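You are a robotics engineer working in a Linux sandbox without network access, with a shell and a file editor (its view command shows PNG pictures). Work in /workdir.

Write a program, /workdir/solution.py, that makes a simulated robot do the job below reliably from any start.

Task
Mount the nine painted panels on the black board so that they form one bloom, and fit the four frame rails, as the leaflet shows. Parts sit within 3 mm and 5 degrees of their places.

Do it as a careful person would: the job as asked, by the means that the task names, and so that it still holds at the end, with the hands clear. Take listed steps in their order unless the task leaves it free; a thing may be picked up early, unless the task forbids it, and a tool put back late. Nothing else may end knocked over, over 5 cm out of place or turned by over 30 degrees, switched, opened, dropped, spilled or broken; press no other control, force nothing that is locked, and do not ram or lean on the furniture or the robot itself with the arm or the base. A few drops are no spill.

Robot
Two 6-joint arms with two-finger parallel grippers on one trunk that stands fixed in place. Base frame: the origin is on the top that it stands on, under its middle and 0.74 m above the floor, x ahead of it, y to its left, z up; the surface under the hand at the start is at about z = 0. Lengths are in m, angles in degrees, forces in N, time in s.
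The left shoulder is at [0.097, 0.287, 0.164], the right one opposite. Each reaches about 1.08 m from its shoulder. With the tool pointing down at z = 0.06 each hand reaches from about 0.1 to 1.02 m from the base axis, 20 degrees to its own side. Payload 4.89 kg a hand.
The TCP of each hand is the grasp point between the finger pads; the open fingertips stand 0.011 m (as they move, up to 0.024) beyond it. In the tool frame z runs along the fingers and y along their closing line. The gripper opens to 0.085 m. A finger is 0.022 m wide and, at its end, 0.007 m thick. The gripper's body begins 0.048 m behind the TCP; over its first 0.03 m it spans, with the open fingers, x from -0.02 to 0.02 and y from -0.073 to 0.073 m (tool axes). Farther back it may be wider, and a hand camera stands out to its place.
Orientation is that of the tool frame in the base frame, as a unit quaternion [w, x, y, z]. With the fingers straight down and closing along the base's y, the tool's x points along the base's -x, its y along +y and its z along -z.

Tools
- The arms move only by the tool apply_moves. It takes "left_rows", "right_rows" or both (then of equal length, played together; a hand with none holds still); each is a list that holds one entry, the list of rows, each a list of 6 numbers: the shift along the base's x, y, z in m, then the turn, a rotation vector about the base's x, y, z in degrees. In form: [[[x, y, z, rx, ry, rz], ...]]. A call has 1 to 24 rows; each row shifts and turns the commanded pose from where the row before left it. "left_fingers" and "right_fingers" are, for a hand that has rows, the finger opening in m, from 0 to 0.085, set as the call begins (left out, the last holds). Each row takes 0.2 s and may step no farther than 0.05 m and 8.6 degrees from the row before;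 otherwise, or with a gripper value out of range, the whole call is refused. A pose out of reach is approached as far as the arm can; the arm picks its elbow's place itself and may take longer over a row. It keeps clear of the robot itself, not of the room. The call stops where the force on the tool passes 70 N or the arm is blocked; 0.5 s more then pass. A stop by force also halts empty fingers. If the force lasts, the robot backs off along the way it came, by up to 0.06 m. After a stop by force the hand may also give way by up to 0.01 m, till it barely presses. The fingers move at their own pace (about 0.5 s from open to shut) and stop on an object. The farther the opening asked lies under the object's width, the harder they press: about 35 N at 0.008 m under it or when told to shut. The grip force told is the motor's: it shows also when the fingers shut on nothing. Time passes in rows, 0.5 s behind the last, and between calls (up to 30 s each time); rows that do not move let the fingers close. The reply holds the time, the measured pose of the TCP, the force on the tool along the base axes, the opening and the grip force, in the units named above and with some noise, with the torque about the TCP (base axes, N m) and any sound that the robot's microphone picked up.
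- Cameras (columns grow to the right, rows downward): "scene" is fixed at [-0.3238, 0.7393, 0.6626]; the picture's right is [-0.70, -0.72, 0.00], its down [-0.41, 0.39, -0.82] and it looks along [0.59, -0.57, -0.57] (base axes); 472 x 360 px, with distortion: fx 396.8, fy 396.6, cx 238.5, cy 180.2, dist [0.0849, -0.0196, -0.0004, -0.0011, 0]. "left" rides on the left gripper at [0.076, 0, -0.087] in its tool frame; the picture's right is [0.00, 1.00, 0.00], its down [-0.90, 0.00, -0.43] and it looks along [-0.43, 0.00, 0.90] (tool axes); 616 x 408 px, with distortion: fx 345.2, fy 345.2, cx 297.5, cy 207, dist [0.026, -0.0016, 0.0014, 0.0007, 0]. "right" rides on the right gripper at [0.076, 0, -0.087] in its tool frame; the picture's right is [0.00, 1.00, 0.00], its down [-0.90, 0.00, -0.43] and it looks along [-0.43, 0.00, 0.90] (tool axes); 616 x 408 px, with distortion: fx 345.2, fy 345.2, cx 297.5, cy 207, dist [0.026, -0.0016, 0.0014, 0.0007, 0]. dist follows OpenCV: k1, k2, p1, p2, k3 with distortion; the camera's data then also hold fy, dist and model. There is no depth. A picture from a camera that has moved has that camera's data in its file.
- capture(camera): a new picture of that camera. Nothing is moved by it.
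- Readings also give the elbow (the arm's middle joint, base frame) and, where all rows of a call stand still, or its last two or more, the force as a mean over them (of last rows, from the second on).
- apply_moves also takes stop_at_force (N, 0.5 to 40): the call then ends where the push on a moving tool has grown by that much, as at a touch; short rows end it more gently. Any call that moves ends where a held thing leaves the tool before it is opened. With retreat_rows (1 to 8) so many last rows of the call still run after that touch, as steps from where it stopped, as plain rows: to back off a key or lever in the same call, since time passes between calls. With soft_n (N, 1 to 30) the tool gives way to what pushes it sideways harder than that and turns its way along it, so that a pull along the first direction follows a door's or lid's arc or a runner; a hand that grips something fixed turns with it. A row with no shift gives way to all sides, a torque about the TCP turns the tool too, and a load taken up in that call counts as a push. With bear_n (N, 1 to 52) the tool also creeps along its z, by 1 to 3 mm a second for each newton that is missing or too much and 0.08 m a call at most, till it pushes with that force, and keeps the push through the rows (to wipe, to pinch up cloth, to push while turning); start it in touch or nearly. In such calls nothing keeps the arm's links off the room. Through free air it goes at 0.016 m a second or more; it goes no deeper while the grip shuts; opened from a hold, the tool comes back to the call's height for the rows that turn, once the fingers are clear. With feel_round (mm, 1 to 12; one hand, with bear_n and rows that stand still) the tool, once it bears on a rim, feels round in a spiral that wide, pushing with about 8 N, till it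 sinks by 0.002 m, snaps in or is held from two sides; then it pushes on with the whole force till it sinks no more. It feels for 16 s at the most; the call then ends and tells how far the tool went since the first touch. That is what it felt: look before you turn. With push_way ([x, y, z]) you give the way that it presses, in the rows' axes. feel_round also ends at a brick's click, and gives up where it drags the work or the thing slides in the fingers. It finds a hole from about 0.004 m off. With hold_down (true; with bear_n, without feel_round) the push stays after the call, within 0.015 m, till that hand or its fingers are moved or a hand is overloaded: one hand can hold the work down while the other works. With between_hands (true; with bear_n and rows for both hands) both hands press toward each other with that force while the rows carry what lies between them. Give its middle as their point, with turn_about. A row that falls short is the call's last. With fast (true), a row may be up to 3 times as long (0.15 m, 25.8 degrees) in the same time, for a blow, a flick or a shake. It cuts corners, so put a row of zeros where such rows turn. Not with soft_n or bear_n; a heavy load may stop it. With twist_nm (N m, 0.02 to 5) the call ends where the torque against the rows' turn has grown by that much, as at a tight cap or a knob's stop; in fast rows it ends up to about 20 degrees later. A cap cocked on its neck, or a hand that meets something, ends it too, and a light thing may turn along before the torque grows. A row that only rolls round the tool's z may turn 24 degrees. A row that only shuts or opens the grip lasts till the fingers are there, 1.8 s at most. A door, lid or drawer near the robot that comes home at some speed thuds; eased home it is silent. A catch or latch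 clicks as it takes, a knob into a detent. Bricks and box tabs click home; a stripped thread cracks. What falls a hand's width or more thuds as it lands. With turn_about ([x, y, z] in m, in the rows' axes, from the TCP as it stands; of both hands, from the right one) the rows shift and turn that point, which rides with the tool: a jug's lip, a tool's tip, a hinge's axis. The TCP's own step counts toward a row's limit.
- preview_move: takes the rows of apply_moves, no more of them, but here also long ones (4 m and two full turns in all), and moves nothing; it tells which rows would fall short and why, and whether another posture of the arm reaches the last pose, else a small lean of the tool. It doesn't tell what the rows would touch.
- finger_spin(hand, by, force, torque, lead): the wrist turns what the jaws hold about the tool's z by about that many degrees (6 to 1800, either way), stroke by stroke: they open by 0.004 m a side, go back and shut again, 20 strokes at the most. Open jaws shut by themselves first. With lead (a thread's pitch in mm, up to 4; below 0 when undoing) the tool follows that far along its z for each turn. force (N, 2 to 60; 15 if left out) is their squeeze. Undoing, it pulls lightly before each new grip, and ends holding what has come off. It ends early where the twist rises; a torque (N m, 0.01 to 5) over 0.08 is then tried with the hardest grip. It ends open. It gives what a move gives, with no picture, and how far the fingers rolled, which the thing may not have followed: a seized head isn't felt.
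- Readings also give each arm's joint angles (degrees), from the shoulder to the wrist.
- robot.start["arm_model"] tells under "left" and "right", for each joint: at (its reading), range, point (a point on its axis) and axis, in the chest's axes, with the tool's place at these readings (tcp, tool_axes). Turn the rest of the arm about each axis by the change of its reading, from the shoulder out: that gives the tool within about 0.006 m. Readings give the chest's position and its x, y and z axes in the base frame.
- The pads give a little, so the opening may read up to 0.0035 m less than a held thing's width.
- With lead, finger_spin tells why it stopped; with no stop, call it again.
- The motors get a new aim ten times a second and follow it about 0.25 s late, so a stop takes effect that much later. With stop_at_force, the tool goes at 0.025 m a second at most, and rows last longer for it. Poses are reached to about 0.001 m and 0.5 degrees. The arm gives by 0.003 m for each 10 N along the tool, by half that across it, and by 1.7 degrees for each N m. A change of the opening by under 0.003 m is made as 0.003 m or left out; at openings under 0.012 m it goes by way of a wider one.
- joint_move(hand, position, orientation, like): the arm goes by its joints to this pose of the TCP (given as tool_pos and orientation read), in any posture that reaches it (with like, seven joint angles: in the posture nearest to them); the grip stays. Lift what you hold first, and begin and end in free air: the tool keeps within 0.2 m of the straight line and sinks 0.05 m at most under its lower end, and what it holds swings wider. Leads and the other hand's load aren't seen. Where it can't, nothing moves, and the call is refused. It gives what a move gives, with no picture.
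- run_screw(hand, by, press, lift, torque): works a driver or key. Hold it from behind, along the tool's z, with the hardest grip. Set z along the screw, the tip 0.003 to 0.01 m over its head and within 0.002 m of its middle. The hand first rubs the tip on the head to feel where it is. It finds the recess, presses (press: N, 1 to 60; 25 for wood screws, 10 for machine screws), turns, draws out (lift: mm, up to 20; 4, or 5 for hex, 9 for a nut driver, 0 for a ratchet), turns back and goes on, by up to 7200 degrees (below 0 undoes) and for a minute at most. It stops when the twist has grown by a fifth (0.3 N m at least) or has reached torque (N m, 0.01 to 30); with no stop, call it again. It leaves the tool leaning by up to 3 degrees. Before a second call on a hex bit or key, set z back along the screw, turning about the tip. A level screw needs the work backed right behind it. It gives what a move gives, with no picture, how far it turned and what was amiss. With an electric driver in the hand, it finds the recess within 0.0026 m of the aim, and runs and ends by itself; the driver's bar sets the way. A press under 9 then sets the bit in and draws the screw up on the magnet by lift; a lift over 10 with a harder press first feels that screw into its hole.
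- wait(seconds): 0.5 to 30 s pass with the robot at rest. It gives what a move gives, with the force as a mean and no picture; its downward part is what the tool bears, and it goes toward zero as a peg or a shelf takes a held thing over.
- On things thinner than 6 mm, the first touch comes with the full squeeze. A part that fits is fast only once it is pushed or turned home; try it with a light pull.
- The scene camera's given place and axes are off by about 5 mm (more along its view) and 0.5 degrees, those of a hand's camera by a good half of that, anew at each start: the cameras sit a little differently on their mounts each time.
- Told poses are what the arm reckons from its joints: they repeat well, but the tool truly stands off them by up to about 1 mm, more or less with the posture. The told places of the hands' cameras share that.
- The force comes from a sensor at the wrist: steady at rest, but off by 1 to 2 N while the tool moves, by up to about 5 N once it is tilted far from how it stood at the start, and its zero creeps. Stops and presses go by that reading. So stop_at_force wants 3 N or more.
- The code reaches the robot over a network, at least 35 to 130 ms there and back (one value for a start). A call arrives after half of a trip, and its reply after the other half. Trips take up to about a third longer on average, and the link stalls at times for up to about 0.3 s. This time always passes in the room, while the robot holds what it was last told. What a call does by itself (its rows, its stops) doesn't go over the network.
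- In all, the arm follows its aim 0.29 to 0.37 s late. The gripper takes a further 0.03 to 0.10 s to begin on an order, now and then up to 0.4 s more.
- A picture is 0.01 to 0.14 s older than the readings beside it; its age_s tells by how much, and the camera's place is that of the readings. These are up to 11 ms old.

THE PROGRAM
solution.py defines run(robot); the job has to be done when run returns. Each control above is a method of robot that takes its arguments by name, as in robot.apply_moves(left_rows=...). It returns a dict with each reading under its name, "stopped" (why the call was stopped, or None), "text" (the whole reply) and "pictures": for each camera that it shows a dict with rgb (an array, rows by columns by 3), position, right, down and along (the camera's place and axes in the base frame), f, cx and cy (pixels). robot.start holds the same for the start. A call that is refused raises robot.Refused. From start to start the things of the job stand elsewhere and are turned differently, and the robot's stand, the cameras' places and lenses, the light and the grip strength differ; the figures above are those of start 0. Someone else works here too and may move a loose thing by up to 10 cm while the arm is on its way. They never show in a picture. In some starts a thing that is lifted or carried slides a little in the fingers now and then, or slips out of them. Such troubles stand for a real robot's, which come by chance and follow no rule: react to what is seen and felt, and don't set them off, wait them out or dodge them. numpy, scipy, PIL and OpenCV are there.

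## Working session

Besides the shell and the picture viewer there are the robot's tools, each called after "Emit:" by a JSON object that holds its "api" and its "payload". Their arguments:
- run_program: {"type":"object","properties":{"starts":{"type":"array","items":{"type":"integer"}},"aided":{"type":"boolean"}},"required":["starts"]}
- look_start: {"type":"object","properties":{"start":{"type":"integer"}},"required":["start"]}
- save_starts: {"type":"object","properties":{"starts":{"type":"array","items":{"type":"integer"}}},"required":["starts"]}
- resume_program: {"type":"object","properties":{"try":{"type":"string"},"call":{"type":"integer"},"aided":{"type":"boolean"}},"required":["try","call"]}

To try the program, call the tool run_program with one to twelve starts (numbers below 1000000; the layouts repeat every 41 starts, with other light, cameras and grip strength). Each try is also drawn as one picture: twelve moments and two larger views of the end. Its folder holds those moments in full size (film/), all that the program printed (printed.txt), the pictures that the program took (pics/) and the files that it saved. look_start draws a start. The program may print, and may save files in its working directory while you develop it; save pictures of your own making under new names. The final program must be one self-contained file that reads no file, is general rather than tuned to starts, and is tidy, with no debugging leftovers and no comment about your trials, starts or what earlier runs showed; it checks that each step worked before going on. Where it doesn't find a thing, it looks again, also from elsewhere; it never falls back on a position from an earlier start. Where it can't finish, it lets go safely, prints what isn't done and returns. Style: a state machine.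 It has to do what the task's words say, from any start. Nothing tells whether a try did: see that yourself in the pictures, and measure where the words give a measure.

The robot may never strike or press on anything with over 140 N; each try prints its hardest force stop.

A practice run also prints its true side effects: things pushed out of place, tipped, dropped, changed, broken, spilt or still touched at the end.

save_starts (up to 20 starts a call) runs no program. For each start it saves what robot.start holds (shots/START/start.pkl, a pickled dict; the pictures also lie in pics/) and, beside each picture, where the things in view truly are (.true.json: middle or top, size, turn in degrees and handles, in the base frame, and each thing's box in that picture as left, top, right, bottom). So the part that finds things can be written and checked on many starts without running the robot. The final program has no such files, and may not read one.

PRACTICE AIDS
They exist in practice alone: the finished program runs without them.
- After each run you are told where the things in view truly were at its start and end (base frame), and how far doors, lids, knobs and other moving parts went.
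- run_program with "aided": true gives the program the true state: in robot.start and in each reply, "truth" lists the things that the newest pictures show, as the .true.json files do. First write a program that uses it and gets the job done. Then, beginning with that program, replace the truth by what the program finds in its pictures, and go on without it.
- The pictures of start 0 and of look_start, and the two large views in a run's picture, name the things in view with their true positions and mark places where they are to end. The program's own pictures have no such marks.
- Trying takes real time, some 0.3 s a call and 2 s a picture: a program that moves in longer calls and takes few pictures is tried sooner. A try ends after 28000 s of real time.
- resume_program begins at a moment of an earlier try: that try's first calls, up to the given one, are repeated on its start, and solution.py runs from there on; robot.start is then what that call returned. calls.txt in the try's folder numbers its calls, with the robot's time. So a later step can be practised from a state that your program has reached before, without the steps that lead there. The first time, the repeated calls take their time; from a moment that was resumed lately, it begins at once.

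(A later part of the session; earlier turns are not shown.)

```bash
cd /workdir && cat src/h_job.py
```

```text
# ---------------------------------------------------------------- the state machine

SQUEEZE = 0.011                         # the fingers are told to shut this far under a part's width
TRIES_PER_SEAT, MISSES_PER_GRASP, PRESSES_PER_TRY, MOST_SETBACKS = 12, 3, 2, 40
SEATED_BESIDE, SEATED_ABOVE = 0.0025, 0.0022


def seat_error(model, frame, seat_frames):
    """How far a part's corners are, at the most, beside and above those of its seat."""
    corners = grid(*np.c_[-model.half, model.half])
    errors = [apply(frame, corners) - apply(seat_frame, corners) for seat_frame in seat_frames]
    error = min(errors, key=lambda error: norm(error).max())
    return norm(error[:, :2]).max(), error[:, 2].max()


class Job:
    """Each state is a method that does one step, checks it, and returns the next state."""

    def __init__(self, robot):
        arms = [Arm(name, robot.start) for name in ("left", "right")]
        self.robot = robot
        self.scene = Scene(arms)
        self.hands = Hands(robot, arms, self.scene)
        self.planner = Planner(self.hands, self.scene)
        self.seat = self.part = self.transfer = None
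        self.first_grip = self.grip = None      # the held part's pose in the tool frame: as taken, and now
        self.aim = None                         # the tool pose that has the held part at its goal
        self.watcher = None                     # the arm that stands over the seat, if any
        self.surveyed = False
        self.checked = []                       # the seats seen filled since a part was last touched
        self.misses = self.presses = self.setbacks = 0

    def run(self):
        state = self.rise
        while state is not None:
            try:
                state = state()
            except (Setback, self.robot.Refused) as trouble:
                print(f"{state.__name__}: {trouble}")
                self.setbacks += 1
                given_up = state == self.finish or self.setbacks > MOST_SETBACKS + 3
                state = None if given_up else self.let_go if state in (self.lift, self.recover) else self.recover
        undone = [seat.name for seat in self.scene.seats if seat.part is None]
        print("Not done: " + ", ".join(undone) if undone else "All panels and rails are seated.")

    # Finding things

    def rise(self):
        for arm in self.hands.arms:
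            self.hands.move_straight(arm, at_height(arm.pose, max(arm.pose[2, 3], TALLEST + 0.05)), MAX_OPENING)
        return self.find_board

    def find_board(self):
        """Looks along the table for the board, and for the leaflet that stands behind it."""
        scene = self.scene
        for x, y in ((0.3, 0.2), (0.3, -0.05), (0.3, 0.45), (0.3, 0.7), (0.3, -0.3)) * 2:
            if scene.board.missing:
                self.observe(np.array([x, y, 0]), 0.45)
        if scene.board.missing:
            print("The board is nowhere to be seen.")
            return self.finish
        for side in (0, 0.12, -0.12) * 4:
            if scene.leaflet.missing:
                self.observe(scene.board.frame[:3, 3] + [0.18, side, 0], 0.47)
        if scene.leaflet.missing:
            print("The leaflet is nowhere to be seen, so the hands can't come down safely.")
            return self.finish
        return self.calibrate

    def calibrate(self):
        for arm in self.hands.arms[::-1]:
            if arm.board is None and self.setbacks < 4:
                for view in self.hands.calibrate(arm):
                    self.scene.observe(view)
        return self.survey

    def survey(self):
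        """Looks past the rails for the clock face, and round the board till all parts are found."""
        middle, self.surveyed = self.scene.board.frame[:3, 3], True
        for aside in (-0.37, -0.44, -0.37, -0.44):
            if self.scene.clock.missing:
                self.observe(middle + (0, aside, 0), 0.36)
        for offset in ((0, -0.3), (0, 0.3), (-0.2, 0.12), (0.17, 0.28), (-0.17, 0.38), (-0.16, -0.2), (0.13, -0.25)):
            if (offset[1] > 0) in [part.model.patterned for part in self.scene.loose() if part.missing]:
                self.observe(middle + (*offset, 0), 0.36)
        return self.choose

    def observe(self, target, distance):
        view = self.hands.look_at(target, distance)
        if view is not None:
            self.scene.observe(view)

    def seek(self):
        """Looks for a missing part: round where it was, then all round the board."""
        part, middle = self.part, self.scene.board.frame[:3, 3]
        places = middle + grid((0, -0.19, 0.17), (-0.38, -0.24, -0.08, 0.08, 0.26, 0.42), (0,))
        if part.frame is None:
            places = places[np.argsort(places[:, 1] * (-1 if part.model.patterned else 1), kind="stable")]
        else:
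            last = part.frame[:3, 3] * [1, 1, 0]
            places = np.vstack([last, last, last + circle(0.08, 0, 4), places[np.argsort(norm(places - last))]])
        for place in places:
            self.observe(place, 0.25 + part.model.half[0])
            if not part.missing:
                return self.choose
        self.seat.tries += 3
        raise Setback(f"{part.model.name} is nowhere to be seen")

    # Taking a part

    def seat_frames(self, seat):
        return [self.scene.board.frame @ place for place in seat.places]

    def choose(self):
        """Takes the next empty seat in the leaflet's order, and a part for it; one that has tumbled goes first."""
        empty = [seat for seat in self.scene.seats if seat.part is None]
        if not empty:
            return self.inspect
        pairs = [(seat, part) for seat in empty for part in self.scene.loose() if part.model is seat.model]
        unseen = [(seat, part) for seat, part in pairs if part.frame is None and seat.tries == 0]
        due = [(seat, part) for seat, part in pairs if seat.step == empty[0].step and seat.tries < TRIES_PER_SEAT]
        if not due or self.setbacks > MOST_SETBACKS:
            return self.finish

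        def urgency(pair):
            seat, part = pair
            distance = 9 if part.frame is None else norm(part.frame[:3, 3] - self.seat_frames(seat)[0][:3, 3])
            return seat.tries // 3, not part.tumbled, seat.rank, distance

        self.seat, self.part = unseen[0] if unseen else min(due, key=urgency)   # what is unseen may lie in the way
        if self.part.missing:
            return self.seek
        self.seat.tries += 1
        beside, _ = seat_error(self.part.model, self.part.frame, self.seat_frames(self.seat))
        return self.verify if beside < 0.004 and self.presses < PRESSES_PER_TRY else self.plan

    def plan(self):
        self.transfer = self.planner.plan(self.part, self.seat)
        if self.transfer is None:
            self.part.missing = True
            self.seat.tries += 2
            raise Setback(f"no way to take {self.part.model.name} to its seat")
        return self.approach

    def approach(self):
        """Brings the hand over the part and looks whether it is still there."""
        hands, transfer = self.hands, self.transfer
        arm, part, opening = transfer.arm, transfer.part, transfer.pick.opening
        if arm.board is not None:
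            self.scene.set_board(arm.board)
        planned = part.frame
        tools, hovers = self.planner.stops(transfer)
        hands.make_way(arm, hovers, opening)
        start, legs = arm.pose, []
        for tool, hover in zip(tools, hovers):
            legs += hands.route(arm, start, hover, hands.other(arm).pose, opening) or [hover[None]]
            if not hands.in_reach(arm, legs + [tool[None]]):
                self.planner.refused.append((arm, tool))
                return self.plan
            start = hover
        hands.travel(arm, hovers[0], opening)
        view = hands.look(arm)
        self.scene.observe(view)
        if not part.missing:
            self.scene.confirm(view, part)
        if part.missing:
            return self.choose
        shift, turn = gap_between(planned, part.frame)
        pick = self.planner.pick(arm, part, transfer.grasp)
        if shift > 0.02 or turn > 12 or pick is None or pick.cost > transfer.pick.cost + 6:
            return self.choose
        transfer.pick = pick
        return self.grasp

    def grasp(self):
        hands, transfer = self.hands, self.transfer
        arm, part = transfer.arm, transfer.part
        tool = part.frame @ transfer.grasp.tool
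        above, near = shifted(tool, 0.045 * way_back(tool)), shifted(tool, 0.026 * way_back(tool))
        hands.follow(arm, [line(arm.pose, above), line(above, near)], transfer.pick.opening)
        if hands.feel_towards(arm, tool, 7, 0.006):
            raise Setback(f"the fingers met something on the way down to {part.model.name}")
        hands.set_fingers(arm, transfer.grasp.width - SQUEEZE)
        if not self.holds():
            raise Setback(f"the fingers did not close on {part.model.name}")
        self.scene.held, self.misses, self.presses, self.checked, hands.viewed = part, 0, 0, [], []
        self.first_grip = self.grip = inverse(arm.pose) @ part.frame
        return self.lift

    def holds(self):
        return -0.0055 < self.transfer.arm.opening - self.transfer.grasp.width < 0.003

    def check_hold(self):
        if not self.holds():
            raise Setback(f"{self.transfer.part.model.name} has left the fingers")

    def load(self):
        return apply(self.grip, self.transfer.part.model.edge_points)

    def raised(self, tool):
        """The tool pose straight above this one at which the held part is carried; a long one may droop."""
        height = CLOCK_HEIGHTS[1] + 0.008 + 0.17 * self.transfer.part.model.half[0]
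        return shifted(tool, (height - apply(tool, self.load())[:, 2].min()) * UP)

    def lift(self):
        arm, way_out = self.transfer.arm, self.transfer.pick.way_out
        if norm(way_out) > 0:
            self.hands.move_straight(arm, shifted(arm.pose, 0.0025 * UP))
            if self.hands.feel_towards(arm, shifted(arm.pose, way_out), 8):
                raise Setback("the part met something on its way out")
        self.hands.move_straight(arm, self.raised(arm.pose))
        self.check_hold()
        return self.carry

    # Setting it in

    def goal_frame(self):
        transfer = self.transfer
        return transfer.goal if transfer.seat is None else self.scene.board.frame @ transfer.goal

    def held_grasp(self):
        return Grasp(inverse(self.grip), self.transfer.grasp.width, 0)

    def carry(self):
        self.hands.travel(self.transfer.arm, self.raised(self.goal_frame() @ inverse(self.grip)), load=self.load())
        self.check_hold()
        return self.align

    def measure_grip(self):
        """Looks where the part now sits in the fingers, and returns the picture."""
        part = self.transfer.part
        view = self.hands.look(self.transfer.arm)
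        self.check_hold()
        grip, score = find_in_hand(view, part.model, self.first_grip, self.grip)
        if score < 0.35:
            raise Setback(f"what the hand holds doesn't look like {part.model.name}")
        self.grip, part.frame = grip, view.tool @ grip
        return view

    def align(self):
        """Measures the part in the hand, and the board, and brings the part just over its goal."""
        hands, transfer = self.hands, self.transfer
        arm, seat, before = transfer.arm, transfer.seat, self.grip
        view = self.measure_grip()
        slide, swing = gap_between(before, self.grip)
        has_moved = slide > 0.004 or swing > 5
        if seat is not None:
            self.scene.place_board(view)
        release = self.planner.release_at(arm, transfer.part, self.held_grasp(), self.goal_frame())
        self.aim = self.goal_frame() @ inverse(self.grip)
        if has_moved:
            self.misses += 1
            hands.move_straight(arm, self.raised(arm.pose))
        if seat is not None and seat.step == LONG_RAILS:
            self.aim = shifted(self.aim, rotate(self.scene.board.frame, 0.0005 * seat.outward))
        if np.isinf(self.planner.strain(arm, self.aim[None])[0]) and gap_between(self.first_grip, self.grip)[1] > 2:
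            raise Setback(f"{transfer.part.model.name} has swung too far in the fingers")
        hands.move_straight(arm, self.raised(self.aim))
        if has_moved and self.misses <= MISSES_PER_GRASP:
            return self.align
        transfer.release = EARLY_RELEASES[-1] if release is None else release
        hands.move_straight(arm, shifted(self.aim, (0.015 if transfer.part.model.patterned else 0.027) * UP))
        return self.insert

    def insert(self):
        """Lowers the part by feel. A rail that catches with one end swings in the fingers, and twists the hand."""
        arm, release = self.transfer.arm, self.transfer.release
        torque = arm.torque
        self.hands.feel_towards(arm, shifted(self.aim, (release or -0.0015) * UP), 10, 0.003)
        self.check_hold()
        if self.transfer.seat is None:
            return self.release
        is_twisted = norm(arm.torque - torque) > 0.11 and not self.transfer.part.model.patterned
        return self.work_in if self.stands_high() or is_twisted else self.check_entry

    def stands_high(self):
        return self.transfer.arm.pose[2, 3] - self.aim[2, 3] > self.transfer.release + 0.002

    def work_in(self):
        """Feels round with a part that has caught. The ends of a rail may go in one after the other."""
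        arm = self.transfer.arm
        for count in range(3):
            if count > 0:
                self.hands.play(arm, rows_along(arm.pose, line(arm.pose, at_height(self.aim, arm.pose[2, 3]))))
            self.hands.feel_round(arm)
            self.check_hold()
            if not self.stands_high() and (count > 0 or self.transfer.part.model.patterned):
                break
        return self.check_entry

    def check_entry(self):
        """Looks whether the part is far enough in to be let go."""
        arm, part, seat = self.transfer.arm, self.transfer.part, self.transfer.seat
        self.measure_grip()
        beside, above = seat_error(part.model, part.frame, [self.goal_frame()])
        if beside < 0.004 and above < seat.entry - 0.0018:
            return self.release
        self.misses += 1
        if self.misses > MISSES_PER_GRASP:
            raise Setback(f"{part.model.name} won't go in")
        self.hands.move_straight(arm, self.raised(arm.pose))
        return self.align

    def release(self):
        """Lets the part go; a short rail is first pushed outward against its pins, to leave the long ones room."""
        hands, transfer = self.hands, self.transfer
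        arm, part = transfer.arm, transfer.part
        if transfer.seat is not None and transfer.seat.step == SHORT_RAILS:
            push = rotate(self.scene.board.frame, 0.002 * transfer.seat.outward)
            hands.play(arm, rows_along(arm.pose, shifted(arm.pose, push)[None]))
        hands.set_fingers(arm, transfer.grasp.width + 2 * RELEASE_PLAY + 0.0005)
        part.frame, part.tumbled, part.detail = self.goal_frame(), transfer.seat is not None, 0
        self.scene.held = None
        hands.move_straight(arm, shifted(arm.pose, 0.03 * UP))
        hands.move_straight(arm, shifted(arm.pose, (HOVER - 0.03) * UP), MAX_OPENING)
        if transfer.seat is None:
            return self.choose
        self.watcher = arm if part.model.patterned else None
        return self.verify

    def sits(self, view, part, seat):
        """Whether the picture shows the part in its seat. If it shows it elsewhere, that is noted."""
        if view.arm.board is not None:
            self.scene.place_board(view)
        frames = self.seat_frames(seat)
        nearest = min(frames, key=lambda frame: gap_between(frame, part.frame)[1])
        frame, score = self.scene.fit_in_seat(view, part, nearest)
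        beside, above = seat_error(part.model, frame, frames)
        if score > FOUND:
            part.note(frame, view)
        return score > STILL_THERE and beside < SEATED_BESIDE and above < SEATED_ABOVE

    def verify(self):
        """Looks whether the part sits in its seat, and again from elsewhere if it seems not to."""
        part, seat = self.part, self.seat
        frame, part.missing = self.seat_frames(seat)[0], True
        lengthwise = None if part.model.patterned else frame[:3, 0]
        for count in range(3):
            if self.watcher is None:
                view = self.hands.look_at(frame[:3, 3], 0.18 + part.model.half[0] / 2, lengthwise)
            else:
                view, self.watcher = self.hands.look(self.watcher), None
            if view is None:
                break
            if self.sits(view, part, seat):
                seat.part, part.tumbled, part.missing, self.presses = part, False, False, 0
                self.checked.append(seat)
                self.scene.observe(view)
                return self.choose
            if not part.missing and count > 0:
                break
        print(f"{part.model.name} doesn't sit in its seat")
        part.tumbled = True
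        self.presses += 1
        beside, above = seat_error(part.model, part.frame, self.seat_frames(seat))
        on_seat = not part.missing and beside < 0.004 and above < seat.entry + 0.003
        return self.press if on_seat and self.presses <= PRESSES_PER_TRY else self.choose

    def press(self):
        """Works a part that stands proud of its seat down with the shut fingertips."""
        hands, seat_frame = self.hands, self.seat_frames(self.seat)[0]
        choice = self.planner.press_for(self.part.model, seat_frame)
        if choice is None:
            return self.choose
        arm, tool = choice
        hands.travel(arm, shifted(tool, 0.05 * UP), 0.0)
        hands.move_straight(arm, shifted(tool, (self.seat.entry + 0.005) * UP))
        hands.feel_towards(arm, shifted(tool, -0.003 * UP), 5, 0.003)
        hands.feel_round(arm)
        hands.move_straight(arm, shifted(tool, HOVER * UP))
        self.checked = []
        return self.verify

    def inspect(self):
        """Looks over the finished work, and closer at what seems amiss. The short rails sit if the long ones do."""
        doubtful = [seat for seat in self.scene.seats if seat not in self.checked and seat.step != SHORT_RAILS]
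        for _ in range(2):
            places = [self.seat_frames(seat)[0][:3, 3] for seat in doubtful]
            view = self.hands.look_at(np.mean(places, 0), 0.3) if places else None
            if view is None:
                return self.finish
            self.checked += [seat for seat in doubtful if self.sits(view, seat.part, seat)]
            doubtful = [seat for seat in doubtful if seat not in self.checked]
        if not doubtful:
            return self.finish
        self.seat = doubtful[0]
        self.part, self.seat.part = self.seat.part, None
        return self.verify

    # After a setback

    def recover(self):
        """Takes a part that is still held to a free spot on the table."""
        transfer = self.transfer
        if self.scene.held is None or transfer.seat is None or not self.holds():
            return self.let_go
        self.hands.move_straight(transfer.arm, self.raised(transfer.arm.pose))
        spot = self.planner.spot_for(transfer.arm, transfer.part, self.held_grasp())
        if spot is not None:
            transfer.goal, transfer.seat = spot, None
            return self.carry
        spot = self.planner.spot_for(transfer.arm, transfer.part, transfer.grasp)
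        if spot is not None:
            self.hands.travel(transfer.arm, self.raised(spot @ transfer.grasp.tool), load=self.load())
        return self.let_go

    def let_go(self):
        """Lowers what is held till it rests, opens the fingers, and gets the hands clear."""
        hands, part = self.hands, self.scene.held
        if part is not None:
            arm = self.transfer.arm
            if self.holds():
                fingertips = apply(arm.pose, hand_balls(arm.opening)[0])[:, 2].min()
                hands.feel_towards(arm, shifted(arm.pose, (0.006 - fingertips) * UP), 12, 0.003)
            part.frame, part.tumbled, self.scene.held = arm.pose @ self.grip, True, None
        if self.transfer is not None:
            arm = self.transfer.arm
            self.transfer.part.missing = self.transfer.part in self.scene.loose()
            if arm.opening < self.transfer.grasp.width + 2 * RELEASE_PLAY:
                hands.set_fingers(arm, self.transfer.grasp.width + 2 * RELEASE_PLAY + 0.0005)
        for arm in hands.arms:
            if arm.pose[2, 3] < HOVER + 0.02:
                hands.move_straight(arm, at_height(arm.pose, HOVER + 0.03))
        self.transfer = self.watcher = None
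        return self.choose if self.surveyed else self.find_board

    def finish(self):
        for arm in self.hands.arms:
            if arm.pose[2, 3] < 0.2:
                self.hands.park(arm)
        return None


def run(robot):
    Job(robot).run()
```

```bash
cd /workdir && cat tools/dev.py tools/t.py tools/ed.py tools/replay.py tools/fake.py tools/fakeall.sh tools/build.py
```

```text
# ================= dev wrapper
import pickle, time as _time, traceback, functools
np.set_printoptions(precision=3, suppress=True, linewidth=170)
def mm(v): return np.round(np.asarray(v) * 1000, 1)
import builtins as _b
_out = []
def print(*a, **k): _out.append(' '.join(map(str, a)))
class Rec:
    def __init__(s, robot):
        s._r = robot; s.Refused = robot.Refused; s.start = robot.start; s.log = []; s.n = 0; s.truth = None; s.t = 0
    def __getattr__(s, name):
        def call(**kw):
            s.n += 1
            r = getattr(s._r, name)(**kw)
            e = {k: v for k, v in r.items() if k != 'pictures'}
            if r.get('pictures'):
                e['pictures'] = {c: {k: (cv2.imencode('.png', np.asarray(v))[1] if k == 'rgb' else v) for k, v in p.items()} for c, p in r['pictures'].items()}
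            if name == 'capture': s.truth = r.get('truth')
            s.t = r.get('time', s.t)
            s.log.append((name, kw, e))
            if name == 'preview_move' and 'every row is in reach' not in r['text']: print('   PREVIEW', s.n, r['text'][:260])
            if r.get('stopped') and 'changed by as much' not in r['stopped'] and 'it sank' not in r['stopped']: print('   STOP', s.n, r['stopped'][:160])
            return r
        return call
def _true(job, part, frame):
    if not job.robot.truth: return ''
    kind = 'painted panel' if part.model.patterned else part.model.name.replace(' rail', ' frame rail')
    ts = [t for t in job.robot.truth if t['name'] == kind and (not part.model.patterned or np.allclose(t['size'][1::-1], 2 * part.model.half[:2], atol=6e-4))]
    if not ts: return 'notruth'
    t = min(ts, key=lambda t: norm(t['centre'] - frame[:3, 3])); R = part.model.turn_range
    return f"err {((frame[:3,3]-t['centre'])*1000).round(1)} {(yaw_of(frame)-t['yaw']-(90 if part.model.patterned else 0)+R/2)%R-R/2:.1f} tilt {tilt_of(frame):.1f}/{t['tilt']}"
def _trace(name):
    f = getattr(Job, name)
    @functools.wraps(f)
    def g(s):
        n0, c0 = s.robot.n, _time.process_time(); g0 = s.grip
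        nxt = f(s); T = s.transfer; info = ''
        if name in ('find_board', 'calibrate', 'survey', 'seek'):
            info = 'missing ' + ','.join(t.model.name for t in [s.scene.board, s.scene.leaflet, s.scene.clock] + s.scene.parts if t.missing)
        if name == 'find_board' and s.robot.truth and not s.scene.leaflet.missing: info += ' leaflet ' + str([mm(s.scene.leaflet.frame[:2,3] - t['centre'][:2]) for t in s.robot.truth if t['name'] == 'framing leaflet'])
        if name == 'calibrate': info += ''.join(f"\n      {a.name} {(inverse(CAMERA_MOUNT)@a.mount)[:3,3]*1000} {turn_between(np.eye(4),inverse(CAMERA_MOUNT)@a.mount)} " + ('none' if a.board is None else f"{a.board[:3,3]*1000} {turn_between(np.eye(4),a.board)}") for a in s.hands.arms)
        if name == 'choose' and s.seat: info = f"{s.seat.name} try {s.seat.tries}"
        if name == 'plan': info = f"{T.arm.name} {T.part.model.name} at {T.part.frame[:3,3]} w {T.grasp.width:.3f} tilt {np.degrees(np.arccos(-T.grasp.tool[2,2])):.0f} cost {T.grasp.cost:.1f} open {T.pick.opening:.3f} out {norm(T.pick.way_out):.3f} rel {T.release} {'SEAT' if T.seat else 'RELAY '+str(T.goal[:3,3])}"
        if name == 'approach': info = _true(s, T.part, T.part.frame)
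        if name == 'verify': info = s.seat.name + ' ' + _true(s, s.part, s.part.frame) + ' ' + getattr(s, 'dbg', '')
        if name in ('insert', 'work_in'): info = f'dz {mm(T.arm.pose[2,3]-s.aim[2,3])} calls {s.robot.n-n0} F {T.arm.force}'
        if name == 'grasp': info = f"w {T.arm.opening:.4f} F {T.arm.force}"
        if name in ('align', 'check_entry') and g0 is not None:
            info = (f"B {mm(s.scene.board.frame[:2,3]-T.arm.board[:2,3])} {yaw_of(s.scene.board.frame)-yaw_of(T.arm.board):.2f} " if name == 'align' and T.arm.board is not None else '') + f"slid {mm(s.grip[:3,3]-g0[:3,3])} {turn_between(g0,s.grip).round(1)} rel {T.release} " + (getattr(s, 'dbg', '') + ' ' + _true(s, T.part, s._held) if name == 'check_entry' else _true(s, T.part, s._held))
        s.dbg = ''
        if name not in ('lift', 'carry', 'release', 'rise') or nxt == s.recover: print(f"{n0:4d} {s.robot.t:5.0f}s cpu{_time.process_time()-c0:4.1f} {name}>{nxt and nxt.__name__} {info}")
        return nxt
    setattr(Job, name, g)
for _n in [n for n, f in vars(Job).items() if callable(f) and f.__code__.co_argcount == 1 and n not in ('run', 'goal_frame', 'holds', 'load', 'check_hold', 'held_grasp', 'measure_grip', 'stands_high')]: _trace(_n)
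_se = seat_error
def seat_error(part, frame, seats):
    r = _se(part, frame, seats); d = inverse(_job.scene.board.frame); _job.dbg = f"| off {mm((d@frame)[:3,3]-(d@seats[0])[:3,3])} {turn_between(seats[0],frame).round(1)} max {r[0]*1000:.1f} {r[1]*1000:.1f}"
    return r
_fh = find_in_hand
def find_in_hand(view, *a):
    r = _fh(view, *a); _job._held = view.tool @ r[0]
    return r
def run(robot):
    global _job
    rec = Rec(robot); _job = Job(rec)
    try: _job.run()
    except Exception: print(traceback.format_exc()); _b.print(traceback.format_exc()[-600:])
    open('trace.txt', 'w').write('\n'.join(_out) + '\n')
    _b.print(rec.n, 'calls', rec.t, 's; misses', sum('check_entry>align' in l for l in _out), 'presses', sum('press>' in l for l in _out), '|', ' / '.join(l[:90] for l in _out if not l.startswith(' ') and not l[:1].isdigit())[:700])
    st = dict(robot.start)
    pickle.dump((st, rec.log), open('log.pkl', 'wb'))
import sys; sys.path.insert(0,'/workdir/tools')
import build; open('/workdir/tools/sol.py','w').write(build.source())
from sol import *
from lg import load,bgr,mont
import pickle,json,glob,time,re
np.set_printoptions(precision=3,suppress=True,linewidth=170)
def start(k): return pickle.load(open(f'/workdir/shots/{k}/start.pkl','rb'))
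def draw(view,items,scale=1.5,mask=True,others=()):
    im=cv2.cvtColor((view.rgb*view.balance).clip(0,255).astype(np.uint8),cv2.COLOR_RGB2BGR)
    im=cv2.resize(im,None,fx=scale,fy=scale,interpolation=cv2.INTER_CUBIC)
    if mask:
        c,_=cv2.findContours(cv2.resize(view.clear,None,fx=scale,fy=scale).round().astype(np.uint8),cv2.RETR_LIST,cv2.CHAIN_APPROX_SIMPLE); cv2.drawContours(im,c,-1,(0,255,255),1)
    for it in items:
        m,f=it[:2]; ch=unhidden(view,m,f,others)[1]; ch=ch[edge_weights(m,eyes_in(view,f[None]))[0,ch]>0]
        for u in view.project(m.edge_points[ch],f):
            if np.abs(u).max()<5000: cv2.circle(im,tuple(np.round(((u+.5)*scale-.5)*16).astype(int)),14,(255,0,255),-1,cv2.LINE_AA,4)
        if len(it)>2:
            u=view.project(np.zeros((1,3)),f)[0]*scale
            if np.abs(u).max()<5000: cv2.putText(im,it[2],tuple(u.astype(int)),0,.45,(0,0,0),3); cv2.putText(im,it[2],tuple(u.astype(int)),0,.45,(255,255,255),1)
    return im
SIZES={(round(w*1000),round(d*1000)):(r,c) for r,(x,d) in enumerate(ROWS) for c,(y,w) in enumerate(COLUMNS)}
def tpanel(t): return SIZES[round(t['size'][0]*1000),round(t['size'][1]*1000)],flat_pose(*t['centre'],t['yaw']+90)
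PAN,SHORT,LONG=kit_models(); BOARD,CLOCK,LEAF=board_model(),clock_model(),leaflet_model()
def tthing(t):
    n=t['name']; c=t['centre']
    if n=='painted panel': rc,f=tpanel(t); return PAN[rc],f
    if n=='short frame rail': return SHORT,flat_pose(*c,t['yaw'])
    if n=='long frame rail': return LONG,flat_pose(*c,t['yaw'])
    if n=='back board': return BOARD,flat_pose(c[0],c[1],0,t['yaw']+90)
    if n=='poured clock face': return CLOCK,flat_pose(c[0],c[1],0,0)
    if n=='framing leaflet': return LEAF,flat_pose(c[0],c[1],0,t['yaw']+90)
def tthings(truth): return [x for x in map(tthing,truth) if x]
def views(run,k,cal=None):
    L=load(run); arms={h:Arm(h,start(k)) for h in('left','right')}; V=[]
    if cal: arms['left'].correction,arms['left'].board=pickle.load(open(cal,'rb'))
    for e in L:
        a=arms[e['cam']]; a.opening=e.get('opening',.085); v=View(e['pic'],a); tc=v.table_colour()
        if tc is not None: v.balance=np.float32(TABLE_RGB/tc)
        V.append(v)
    return L,V
def unpack(e):
    e=dict(e)
    if 'pictures' in e: e['pictures']={c:{k:(cv2.imdecode(v,1) if k=='rgb' else v) for k,v in p.items()} for c,p in e['pictures'].items()}
    return e
def runviews(run,only=None):
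    """dict call number -> View (with .truth), calibrations read from printed.txt"""
    d=glob.glob(f'/workdir/runs/{run}*')[0]; st,log=pickle.load(open(d+'/log.pkl','rb')); arms={h:Arm(h,st) for h in('left','right')}
    for l in open(d+('/trace.txt' if run>'012' else '/printed.txt')):
        m=re.match(r'\s+(left|right) (\[.*)',l)
        if m and 'none' not in l:
            x=np.array(re.findall(r'-?\d+\.\d*',m[2]),float).reshape(4,3); arms[m[1]].mount=(CAMERA_MOUNT if run>'012' else arms[m[1]].mount)@pose(x[0]/1000,x[1]); arms[m[1]].board=pose(x[2]/1000,x[3])
    V={}
    for i,(name,kw,e) in enumerate(log,1):
        if 'left_tool_pos' in e:
            for a in arms.values(): a.read(e)
        if name=='capture' and (only is None or i in only):
            a=arms[kw['camera']]; o=arms['left' if a.name=='right' else 'right']
            v=View(unpack(e)['pictures'][a.name],a,np.concatenate([a.links()[:4],o.links(),POST]),0.8*np.r_[LINK_RADII[:4],LINK_RADII,POST_RADII]); tc=v.table_colour()
            if tc is not None: a.balance=TABLE_RGB/tc
            v.balance=np.float32(a.balance); v.truth=e.get('truth'); v.cam=camera_pose(e['pictures'][a.name]); v.tc=tc; v.n=i; V[i]=v
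    return V
def sheet(V,items=lambda v:[],cols=3,scale=.85,out='/workdir/v/a.png'):
    ims=[]
    for v in V:
        im=draw(v,items(v),scale); cv2.putText(im,f'{v.n} {v.arm.name}',(6,16),0,.55,(0,0,255),2); ims.append(im)
    mont(ims,cols,1,out)
def plan_view(TT,label='',S=650,y0=None):
    b=[f for m,f in TT if m.name=='board'][0]; y0=b[1,3]+.55
    im=np.full((int(.85*S),int(1.15*S),3),235,np.uint8); px=lambda P:np.c_[(y0-P[:,1])*S,(.78-P[:,0])*S].round().astype(np.int32)
    for y in(.42,-.42): cv2.circle(im,tuple(px(np.array([[.06,y]]))[0]),int(.075*S),(90,90,90),-1)
    cv2.circle(im,tuple(px(np.zeros((1,2)))[0]),int(.045*S),(90,90,90),-1)
    for m,f in TT:
        for s in m.solids: cv2.polylines(im,[cv2.convexHull(px(s.at(f).corners))],True,(0,0,0),1)
        cv2.putText(im,m.name[-1] if m.patterned else m.name[0],tuple(px(f[None,:2,3])[0]+[-4,4]),0,.45,(0,0,255),1)
    cv2.putText(im,label,(5,20),0,.7,(255,0,0),2); return im
def sub(f,*pairs):
    p='/workdir/src/'+f if not f.startswith('tools') else '/workdir/'+f
    import glob; p=glob.glob(p+'*')[0]; s=open(p).read()
    for a,b in zip(pairs[::2],pairs[1::2]):
        assert s.count(a)==1,(s.count(a),a)
        s=s.replace(a,b)
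    open(p,'w').write(s)
def block(f,start,end,new):
    """replace from the line starting with start up to (not including) the line starting with end"""
    import glob; p=glob.glob(('/workdir/src/'+f if not f.startswith('tools') else '/workdir/'+f)+'*')[0]; s=open(p).read()
    assert s.count(start)==1,(s.count(start),start); i=s.index(start); j=s.index(end,i+1) if end else len(s)
    open(p,'w').write(s[:i]+new+s[j:])
# replay a logged run through the current code up to call N (code must make the same calls); returns the Job
from t import *
import sol,os
class End(BaseException): pass
class Rep:
    class Refused(Exception): pass
    def __init__(s,run,n):
        s.start,s.log=pickle.load(open(glob.glob(f'/workdir/runs/{run}*')[0]+'/log.pkl','rb')); s.n=0; s.end=n
    def __getattr__(s,name):
        if name.startswith('__'): raise AttributeError
        def call(**kw):
            if s.n>=s.end: raise End
            n,k,e=s.log[s.n]; s.n+=1
            if n!=name: print('DIVERGED',s.n,n,name); raise End
            return unpack(e)
        return call
def replay(run,n,cache=True):
    p=f'/tmp/job_{run}_{n}.pkl'
    if cache and os.path.exists(p): return pickle.load(open(p,'rb'))
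    R=Rep(run,n); J=Job(R)
    try: J.run()
    except End: pass
    J.robot=J.hands.robot=None; pickle.dump(J,open(p,'wb')); return J
# kinematic stand-in for the robot: checks planning only (scene filled from saved truth)
from t import *
import sol, types
BOARDS={2:(.332,-.07),8:(.332,.53),9:(.332,.03),17:(.332,.43),21:(.332,-.07),24:(.332,-.07),30:(.332,-.07),33:(.332,.53)}
def layout(k,rng=None):
    allt={}
    for kk in (k,k+41,k+82):
        for f in glob.glob(f'/workdir/shots/{kk}/pics/*.true.json'):
            for t in json.load(open(f))['things']: allt[t['name'],tuple(t['centre'])]=t
    TT=tthings(allt.values())
    if not any(m is BOARD for m,f in TT): TT.append((BOARD,flat_pose(*BOARDS[k],0,0)))
    b=[f for m,f in TT if m is BOARD][0]
    if not any(m is CLOCK for m,f in TT): TT.append((CLOCK,shifted(b,[.005,-.46,0])))
    if not any(m is LEAF for m,f in TT): TT.append((LEAF,shifted(b,[.3,0,0])))
    rng=rng or np.random.default_rng(k)
    def put(m):
        while True:
            f=flat_pose(rng.uniform(.02,.6),b[1,3]+(rng.uniform(-.1,.48) if m.patterned else rng.uniform(-.38,-.1)),m.half[2],rng.uniform(-180,180) if m.patterned else rng.normal(0,6))
            P=apply(f,m.edge_points)
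            if min(s.at(g).distance(P).min() for mm,g in TT for s in mm.solids)>(.02 if m.patterned else .006) and min(norm(P[:,:2]-[.06,y]).min() for y in(.42,-.42))>.12 and norm(P[:,:2]).min()>.09: return f
    for m in list(PAN.values())+[SHORT,LONG]:
        while sum(mm is m for mm,f in TT)<(1 if m.patterned else 2): TT.append((m,put(m)))
    return TT
class Fake:
    class Refused(Exception): pass
    def __init__(s,k):
        s.start=start(k); s.p={h:Arm(h,s.start).pose for h in('left','right')}; s.w={'left':.085,'right':.085}; s.rows=0; s.job=None
    def apply_moves(s,**kw):
        h='left' if 'left_rows' in kw else 'right'
        for r in kw[h+'_rows'][0]:
            assert norm(np.array(r[:3]))<=.05 and norm(np.array(r[3:]))<=8.6,r
            p=s.p[h][:3,3]+r[:3]; s.p[h]=pose(turn=r[3:])@s.p[h]; s.p[h][:3,3]=p; s.rows+=1
        if h+'_fingers' in kw:
            s.w[h]=kw[h+'_fingers']; T=s.job.transfer
            if T and abs(s.w[h]-T.grasp.width+SQUEEZE)<1e-6: s.w[h]=T.grasp.width
        r={'stopped':None}
        for h,p in s.p.items(): r.update({h+'_tool_pos':p[:3,3].copy(),h+'_orientation':np.roll(Rotation.from_matrix(p[:3,:3]).as_quat(),1),h+'_width':s.w[h],h+'_ft_torque':[0,0,0],h+'_contact_force':[0,0,0]})
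        return r
    def preview_move(s,**kw): return {'text':'every row is in reach'}
def simulate(k,TT=None,verbose=False):
    TT=TT or layout(k); R=Fake(k); J=Job(R); R.job=J; S=J.scene; out=[]
    def fill(things):
        for m,f in TT:
            for t in things:
                if t.model.name==m.name and t.frame is None: t.frame=f.copy(); t.missing=False; break
    def look(arm): return types.SimpleNamespace(tool=arm.pose.copy(),arm=arm)
    def observe(view):
        fill([S.board,S.leaflet,S.clock]+S.parts) if S.board.frame is None else None
        for p in S.parts: p.missing=False
    def calibrate(arm):
        spots = apply(S.board.frame, grid((-0.04, 0.04), (-0.05, 0.05), (BOARD_TOP,)))
        found = [J.hands.free_viewpoints(arm, spot, (0.2, 0.27), (10.0, 25.5, 38.0)) for spot in spots]
        tools, slants = (np.concatenate(column) for column in zip(*found))
        n=sum(J.hands.go_and_look([(arm,t)]) is not None for t in in_touring_order(arm, varied(tools, np.abs(slants - 25.5) / 40, 6)))
        if n<6: out.append(f'cal{arm.name[0]}{n}')
        if n>=3: arm.board=S.board.frame
        return []
    J.hands.look=look; S.observe=observe; J.hands.calibrate=calibrate; J.measure_grip=lambda *a:setattr(J.transfer.part,"frame",J.transfer.arm.pose@J.grip); S.place_board=lambda v:None; J.sits=lambda *a,**k:True; S.confirm=lambda *a:None; J.inspect=lambda:J.finish
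    sol.polish=lambda v,m,f,*a:f; sol.refine=lambda v,m,f,*a,**k:(f,1)
    plan=J.planner.plan
    def p(part,seat):
        T=plan(part,seat)
        if T: out.append(f"{T.arm.name[0].upper()}{T.part.model.name[-1] if T.part.model.patterned else T.part.model.name[0]}"+(f"t{np.degrees(np.arccos(-T.grasp.tool[2,2])):.0f}" if T.grasp.tool[2,2]>-.999 else '')+(f'o{norm(T.pick.way_out)*1000:.0f}' if norm(T.pick.way_out) else '')+('' if T.seat else '~')+('!' if T.grasp.cost-np.degrees(np.arccos(-T.grasp.tool[2,2]))/10>3.9 else ''))
        return T
    J.planner.plan=p
    msgs=[]; sol.print=lambda *a:msgs.append(' '.join(map(str,a)))
    t=time.time(); J.run()
    print(k,S.board.frame[:2,3],f'{time.time()-t:.0f}s rows {R.rows}',' '.join(out),[m for m in msgs if 'All panels' not in m][:5],flush=True)
    return J
if __name__=='__main__':
    for k in map(int,sys.argv[1:]): simulate(k)
cd /workdir; export OMP_NUM_THREADS=1; python3 tools/build.py lib
(timeout 550 python3 tools/fake.py $(seq 0 2 40) > v/f0.txt 2>&1 &  sleep 3; timeout 550 python3 tools/fake.py $(seq 1 2 40) > v/f1.txt 2>&1; wait); sort -n v/f0.txt v/f1.txt | cut -c1-260
import glob,sys,os,base64,textwrap
def source():
    s=''.join(open(f).read() for f in sorted(glob.glob('/workdir/src/*.py')))
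    b=base64.b64encode(open('/workdir/v/bloom.webp','rb').read()).decode() if os.path.exists('/workdir/v/bloom.webp') else ''
    return s.replace('@BLOOM@','\n'.join(textwrap.wrap(b,116)))
if __name__=='__main__':
    s=source(); open('/workdir/tools/sol.py','w').write(s)
    if 'dev' in sys.argv: s+=open('/workdir/tools/dev.py').read()
    if 'lib' not in sys.argv: open('/workdir/solution.py','w').write(s)
```

```bash
cd /workdir && for d in runs/*; do f=$d/trace.txt; [ -f $f ] || continue; grep -n "left the tool" $f | while IFS=: read n rest; do p=$(head -$n $f | grep "plan>approach" | tail -1 | cut -c1-110); echo "$d $p | $(sed -n "$((n+1))p" $f | cut -c1-60)"; done; done; ls runs | wc -l
```

```text
runs/012_start4  264   426s cpu 0.4 plan>approach right short rail at [ 0.345 -0.146  0.011] w 0.018 tilt 0 cost 1.1 open 0.04 | align: the right arm did not get through: stopped in row 5 (
runs/012_start4  264   426s cpu 0.4 plan>approach right short rail at [ 0.345 -0.146  0.011] w 0.018 tilt 0 cost 1.1 open 0.04 |  278   455s cpu 0.0 recover>choose 
runs/018_start4  213   362s cpu 0.1 plan>approach left panel 2 at [0.409 0.285 0.009] w 0.043 tilt 0 cost 0.0 open 0.065 out 0 | lift: the left arm did not get through: stopped in row 4 (le
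runs/018_start4  213   362s cpu 0.1 plan>approach left panel 2 at [0.409 0.285 0.009] w 0.043 tilt 0 cost 0.0 open 0.065 out 0 |  222   377s cpu 0.0 let_go>choose 
runs/018_start4  242   394s cpu 0.2 plan>approach left panel 6 at [0.529 0.386 0.009] w 0.048 tilt 10 cost 1.0 open 0.070 out  | carry: the left arm did not get through: stopped in row 4 (l
runs/018_start4  242   394s cpu 0.2 plan>approach left panel 6 at [0.529 0.386 0.009] w 0.048 tilt 10 cost 1.0 open 0.070 out  |  252   407s cpu 0.0 recover>let_go 
runs/020_start8  231   414s cpu 0.1 plan>approach left panel 6 at [0.586 0.761 0.009] w 0.048 tilt 0 cost 0.0 open 0.070 out 0 | lift: the left arm did not get through: stopped in row 4 (le
runs/020_start8  231   414s cpu 0.1 plan>approach left panel 6 at [0.586 0.761 0.009] w 0.048 tilt 0 cost 0.0 open 0.070 out 0 |  241   429s cpu 0.0 let_go>choose 
runs/020_start8  543   861s cpu 4.9 plan>approach left long rail at [0.414 0.136 0.011] w 0.018 tilt 0 cost 1.4 open 0.040 out | carry: the left arm did not get through: stopped in row 10 (
runs/020_start8  543   861s cpu 4.9 plan>approach left long rail at [0.414 0.136 0.011] w 0.018 tilt 0 cost 1.4 open 0.040 out |  557   886s cpu 0.0 recover>let_go 
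runs/020_start8  562   891s cpu 0.4 plan>approach left long rail at [0.417 0.291 0.011] w 0.018 tilt 0 cost 1.4 open 0.040 out | lift: the left arm did not get through: stopped in row 5 (le
runs/020_start8  562   891s cpu 0.4 plan>approach left long rail at [0.417 0.291 0.011] w 0.018 tilt 0 cost 1.4 open 0.040 out |  573   913s cpu 0.0 let_go>choose 
runs/021_start17  259   366s cpu 0.1 plan>approach left panel 8 at [0.493 0.83  0.009] w 0.058 tilt 10 cost 1.6 open 0.080 out  | align: the left arm did not get through: stopped in row 3 (l
runs/021_start17  259   366s cpu 0.1 plan>approach left panel 8 at [0.493 0.83  0.009] w 0.058 tilt 10 cost 1.6 open 0.080 out  |  281   397s cpu 0.0 recover>let_go 
runs/021_start33  251   392s cpu 0.1 plan>approach left panel 2 at [0.386 0.925 0.009] w 0.043 tilt 0 cost 0.0 open 0.065 out 0 | carry: the left arm did not get through: stopped in row 7 (l
runs/021_start33  251   392s cpu 0.1 plan>approach left panel 2 at [0.386 0.925 0.009] w 0.043 tilt 0 cost 0.0 open 0.065 out 0 |  264   414s cpu 0.0 recover>let_go 
runs/021_start33  345   522s cpu 0.3 plan>approach left short rail at [0.346 0.366 0.011] w 0.018 tilt 10 cost 2.4 open 0.040 o | lift: the left arm did not get through: stopped in row 5 (le
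runs/021_start33  345   522s cpu 0.3 plan>approach left short rail at [0.346 0.366 0.011] w 0.018 tilt 10 cost 2.4 open 0.040 o |  355   536s cpu 0.0 let_go>choose 
runs/021_start33  360   541s cpu 0.3 plan>approach left short rail at [0.344 0.365 0.011] w 0.018 tilt 0 cost 3.0 open 0.040 ou | work_in: short rail has left the fingers
runs/022_start416  236   359s cpu 0.2 plan>approach right panel 4 at [0.145 0.27  0.009] w 0.038 tilt 0 cost 0.0 open 0.060 out  | align: the right arm did not get through: stopped in row 3 (
runs/022_start416  236   359s cpu 0.2 plan>approach right panel 4 at [0.145 0.27  0.009] w 0.038 tilt 0 cost 0.0 open 0.060 out  |  257   394s cpu 0.0 recover>let_go 
runs/022_start420  252   379s cpu 0.1 plan>approach left panel 2 at [0.287 0.575 0.009] w 0.043 tilt 0 cost 0.0 open 0.065 out 0 | carry: the left arm did not get through: stopped in row 8 (l
runs/022_start420  252   379s cpu 0.1 plan>approach left panel 2 at [0.287 0.575 0.009] w 0.043 tilt 0 cost 0.0 open 0.065 out 0 |  264   394s cpu 0.0 recover>let_go 
runs/022_start423  435   671s cpu 0.5 plan>approach left long rail at [ 0.157 -0.208  0.011] w 0.018 tilt 0 cost 1.4 open 0.040  | carry: the left arm did not get through: stopped in row 5 (l
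runs/022_start423  435   671s cpu 0.5 plan>approach left long rail at [ 0.157 -0.208  0.011] w 0.018 tilt 0 cost 1.4 open 0.040  |  451   696s cpu 0.0 recover>let_go 
runs/022_start424  215   357s cpu 0.1 plan>approach left panel 6 at [0.415 0.317 0.009] w 0.048 tilt 0 cost 0.0 open 0.070 out 0 | lift: the left arm did not get through: stopped in row 4 (le
runs/022_start424  215   357s cpu 0.1 plan>approach left panel 6 at [0.415 0.317 0.009] w 0.048 tilt 0 cost 0.0 open 0.070 out 0 |  225   373s cpu 0.0 let_go>choose 
runs/022_start426  367   527s cpu 0.4 plan>approach right short rail at [ 0.24  -0.262  0.011] w 0.018 tilt 0 cost 3.0 open 0.04 | lift: the right arm did not get through: stopped in row 5 (r
runs/022_start426  367   527s cpu 0.4 plan>approach right short rail at [ 0.24  -0.262  0.011] w 0.018 tilt 0 cost 3.0 open 0.04 |  377   542s cpu 0.0 let_go>choose 
runs/023_start432  162   260s cpu 0.1 plan>approach left panel 3 at [0.183 0.335 0.009] w 0.048 tilt 30 cost 3.0 open 0.070 out  | carry: the left arm did not get through: stopped in row 16 (
runs/023_start432  162   260s cpu 0.1 plan>approach left panel 3 at [0.183 0.335 0.009] w 0.048 tilt 30 cost 3.0 open 0.070 out  |  174   276s cpu 0.0 recover>let_go 
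runs/023_start436   76   139s cpu 0.1 plan>approach left panel 7 at [0.211 0.244 0.009] w 0.038 tilt 10 cost 1.0 open 0.060 out  | carry: the left arm did not get through: stopped in row 6 (l
runs/023_start436   76   139s cpu 0.1 plan>approach left panel 7 at [0.211 0.244 0.009] w 0.038 tilt 10 cost 1.0 open 0.060 out  |   88   157s cpu 0.0 recover>let_go 
runs/023_start444  228   376s cpu 0.2 plan>approach right panel 4 at [0.067 0.182 0.009] w 0.038 tilt 0 cost 0.0 open 0.060 out  | carry: the right arm did not get through: stopped in row 16 
runs/023_start444  228   376s cpu 0.2 plan>approach right panel 4 at [0.067 0.182 0.009] w 0.038 tilt 0 cost 0.0 open 0.060 out  |  244   406s cpu 0.0 recover>let_go 
69
```

```bash
cd /workdir && cat tools/x.py tools/kinds.py tools/tr.sh; ls tools runs | tr '\n' ' '
```

```text
from t import *
sc=Scene([Arm(h,start(0)) for h in('left','right')])
V=runviews('023_start436',range(88,180)); m0=PAN[2,0]; ims=[]
for m in m0.tipped: print(m.half,len(m.skin_points),len(m.edge_points))
for v in V.values():
    if not v.sees(np.array([[.238,.203,.038]])).all(): continue
    res=[]
    for k,m in enumerate(m0.tipped):
        for y in (44,134,224,314):
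            f,s=sc.fit(v,m,flat_pose(.238,.203,m.half[2],y),[])
            ch=unhidden(v,m,f,[]); l,p,sh=colour_match(v,m,f[None],.0008,ch[0]); e=edge_match(v,m,f[None],.0008,ch[1])
            res.append((round(s,2),k,y,np.r_[l,p,e,sh].round(2).tolist(),round(edge_evidence(v,m,polish(v,m,f,leeway_for(m,.002))))))
    res.sort(reverse=True); print(v.n,round(v.pixels_per_metre(np.array([.238,.203,.02]))),res[:3])
from t import *
import sys
sc=Scene([Arm(h,start(0)) for h in('left','right')]); out=[]
for d in sorted(glob.glob('/workdir/runs/02[23]*'))[int(sys.argv[1])::2]:
    run=d.split('/')[-1]; V=runviews(run); cnt=0
    for v in V.values():
        TT=tthings(v.truth or []); clock=[f for m,f in TT if m is CLOCK]
        if clock: v.cover(CLOCK.solids[0].at(clock[0]))
        for m,f in TT:
            if m not in(SHORT,LONG) or abs(f[2,3]-.011)>.001: continue
            others=[s.at(g) for mm,g in TT if g is not f for s in mm.solids]
            if v.sees(apply(f,m.skin_points),others).mean()<.75 or norm(f[:3,3]-v.frame[:3,3])>.65: continue
            r=[]
            for mm in (m,SHORT if m is LONG else LONG):
                g,s=sc.fit(v,mm,f,others); g2=polish(v,mm,g,leeway_for(mm,.002)+[0,0,.0002,0,0,0],others)
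                ch=unhidden(v,mm,g2,others)[1]; ends=ch[np.abs(mm.edge_points[ch,0])>mm.half[0]-1.3*RAIL_LAP]
                r+=[s,edge_evidence(v,mm,g2),edge_match(v,mm,g2[None],.0005,ends)[0] if len(ends) else 0]
            endsin=[v.sees(apply(f,m.edge_points[s*m.edge_points[:,0]>m.half[0]-.02]),others).mean() for s in(-1,1)]
            out.append((run,v.n,m.name,v.pixels_per_metre(f[:3,3]),*endsin,*r))
pickle.dump(out,open(f'/workdir/v/kinds{sys.argv[1]}.pkl','wb'))
#!/bin/bash
# compact trace: tools/tr.sh run [from] [to]
awk -v a=${2:-0} -v b=${3:-99999} '{n=$1+0; if ($0 ~ /^ *[0-9]+ +[0-9]+s/) cur=n; if (cur>=a && cur<=b) print}' runs/$1*/trace.txt | sed -e 's/  */ /g' -e 's/\[ /[/g' -e 's/ \]/]/g' -e 's/ cpu 0\.[0-9]//' | grep -v 'choose>plan' | cut -c1-${W:-170}
runs: 002_start1 005_start4 006_start4 007_start4 008_start4 009_start4 010_start3 011_start15 011_start5 012_start15 012_start3 012_start4 012_start5 013_start15 014_start15 015_start15 015_start3 015_start4 015_start5 016_start4 017_start8 018_start15 018_start24 018_start37 018_start4 019_start1 019_start17 019_start21 019_start29 019_start32 019_start33 019_start40 019_start8 020_start1 020_start21 020_start24 020_start32 020_start40 020_start8 021_start1 021_start17 021_start29 021_start32 021_start33 021_start8 022_start410 022_start412 022_start416 022_start417 022_start419 022_start420 022_start421 022_start422 022_start423 022_start424 022_start426 022_start428 023_start429 023_start430 023_start432 023_start433 023_start434 023_start435 023_start436 023_start437 023_start438 023_start440 023_start441 023_start444  tools: NOTES.md atlas.py ba1.py base.py build.py cal1.py cal2.py calls.py clear.py dev.py ed.py fake.py fakeall.sh fitcap.py geo.py inhand.py inhand2.py kin.py kinds.py lg.py mont.py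 moved.py probe.py replay.py score1.py score2.py score3.py sol.py t.py tr.sh x.py 
```

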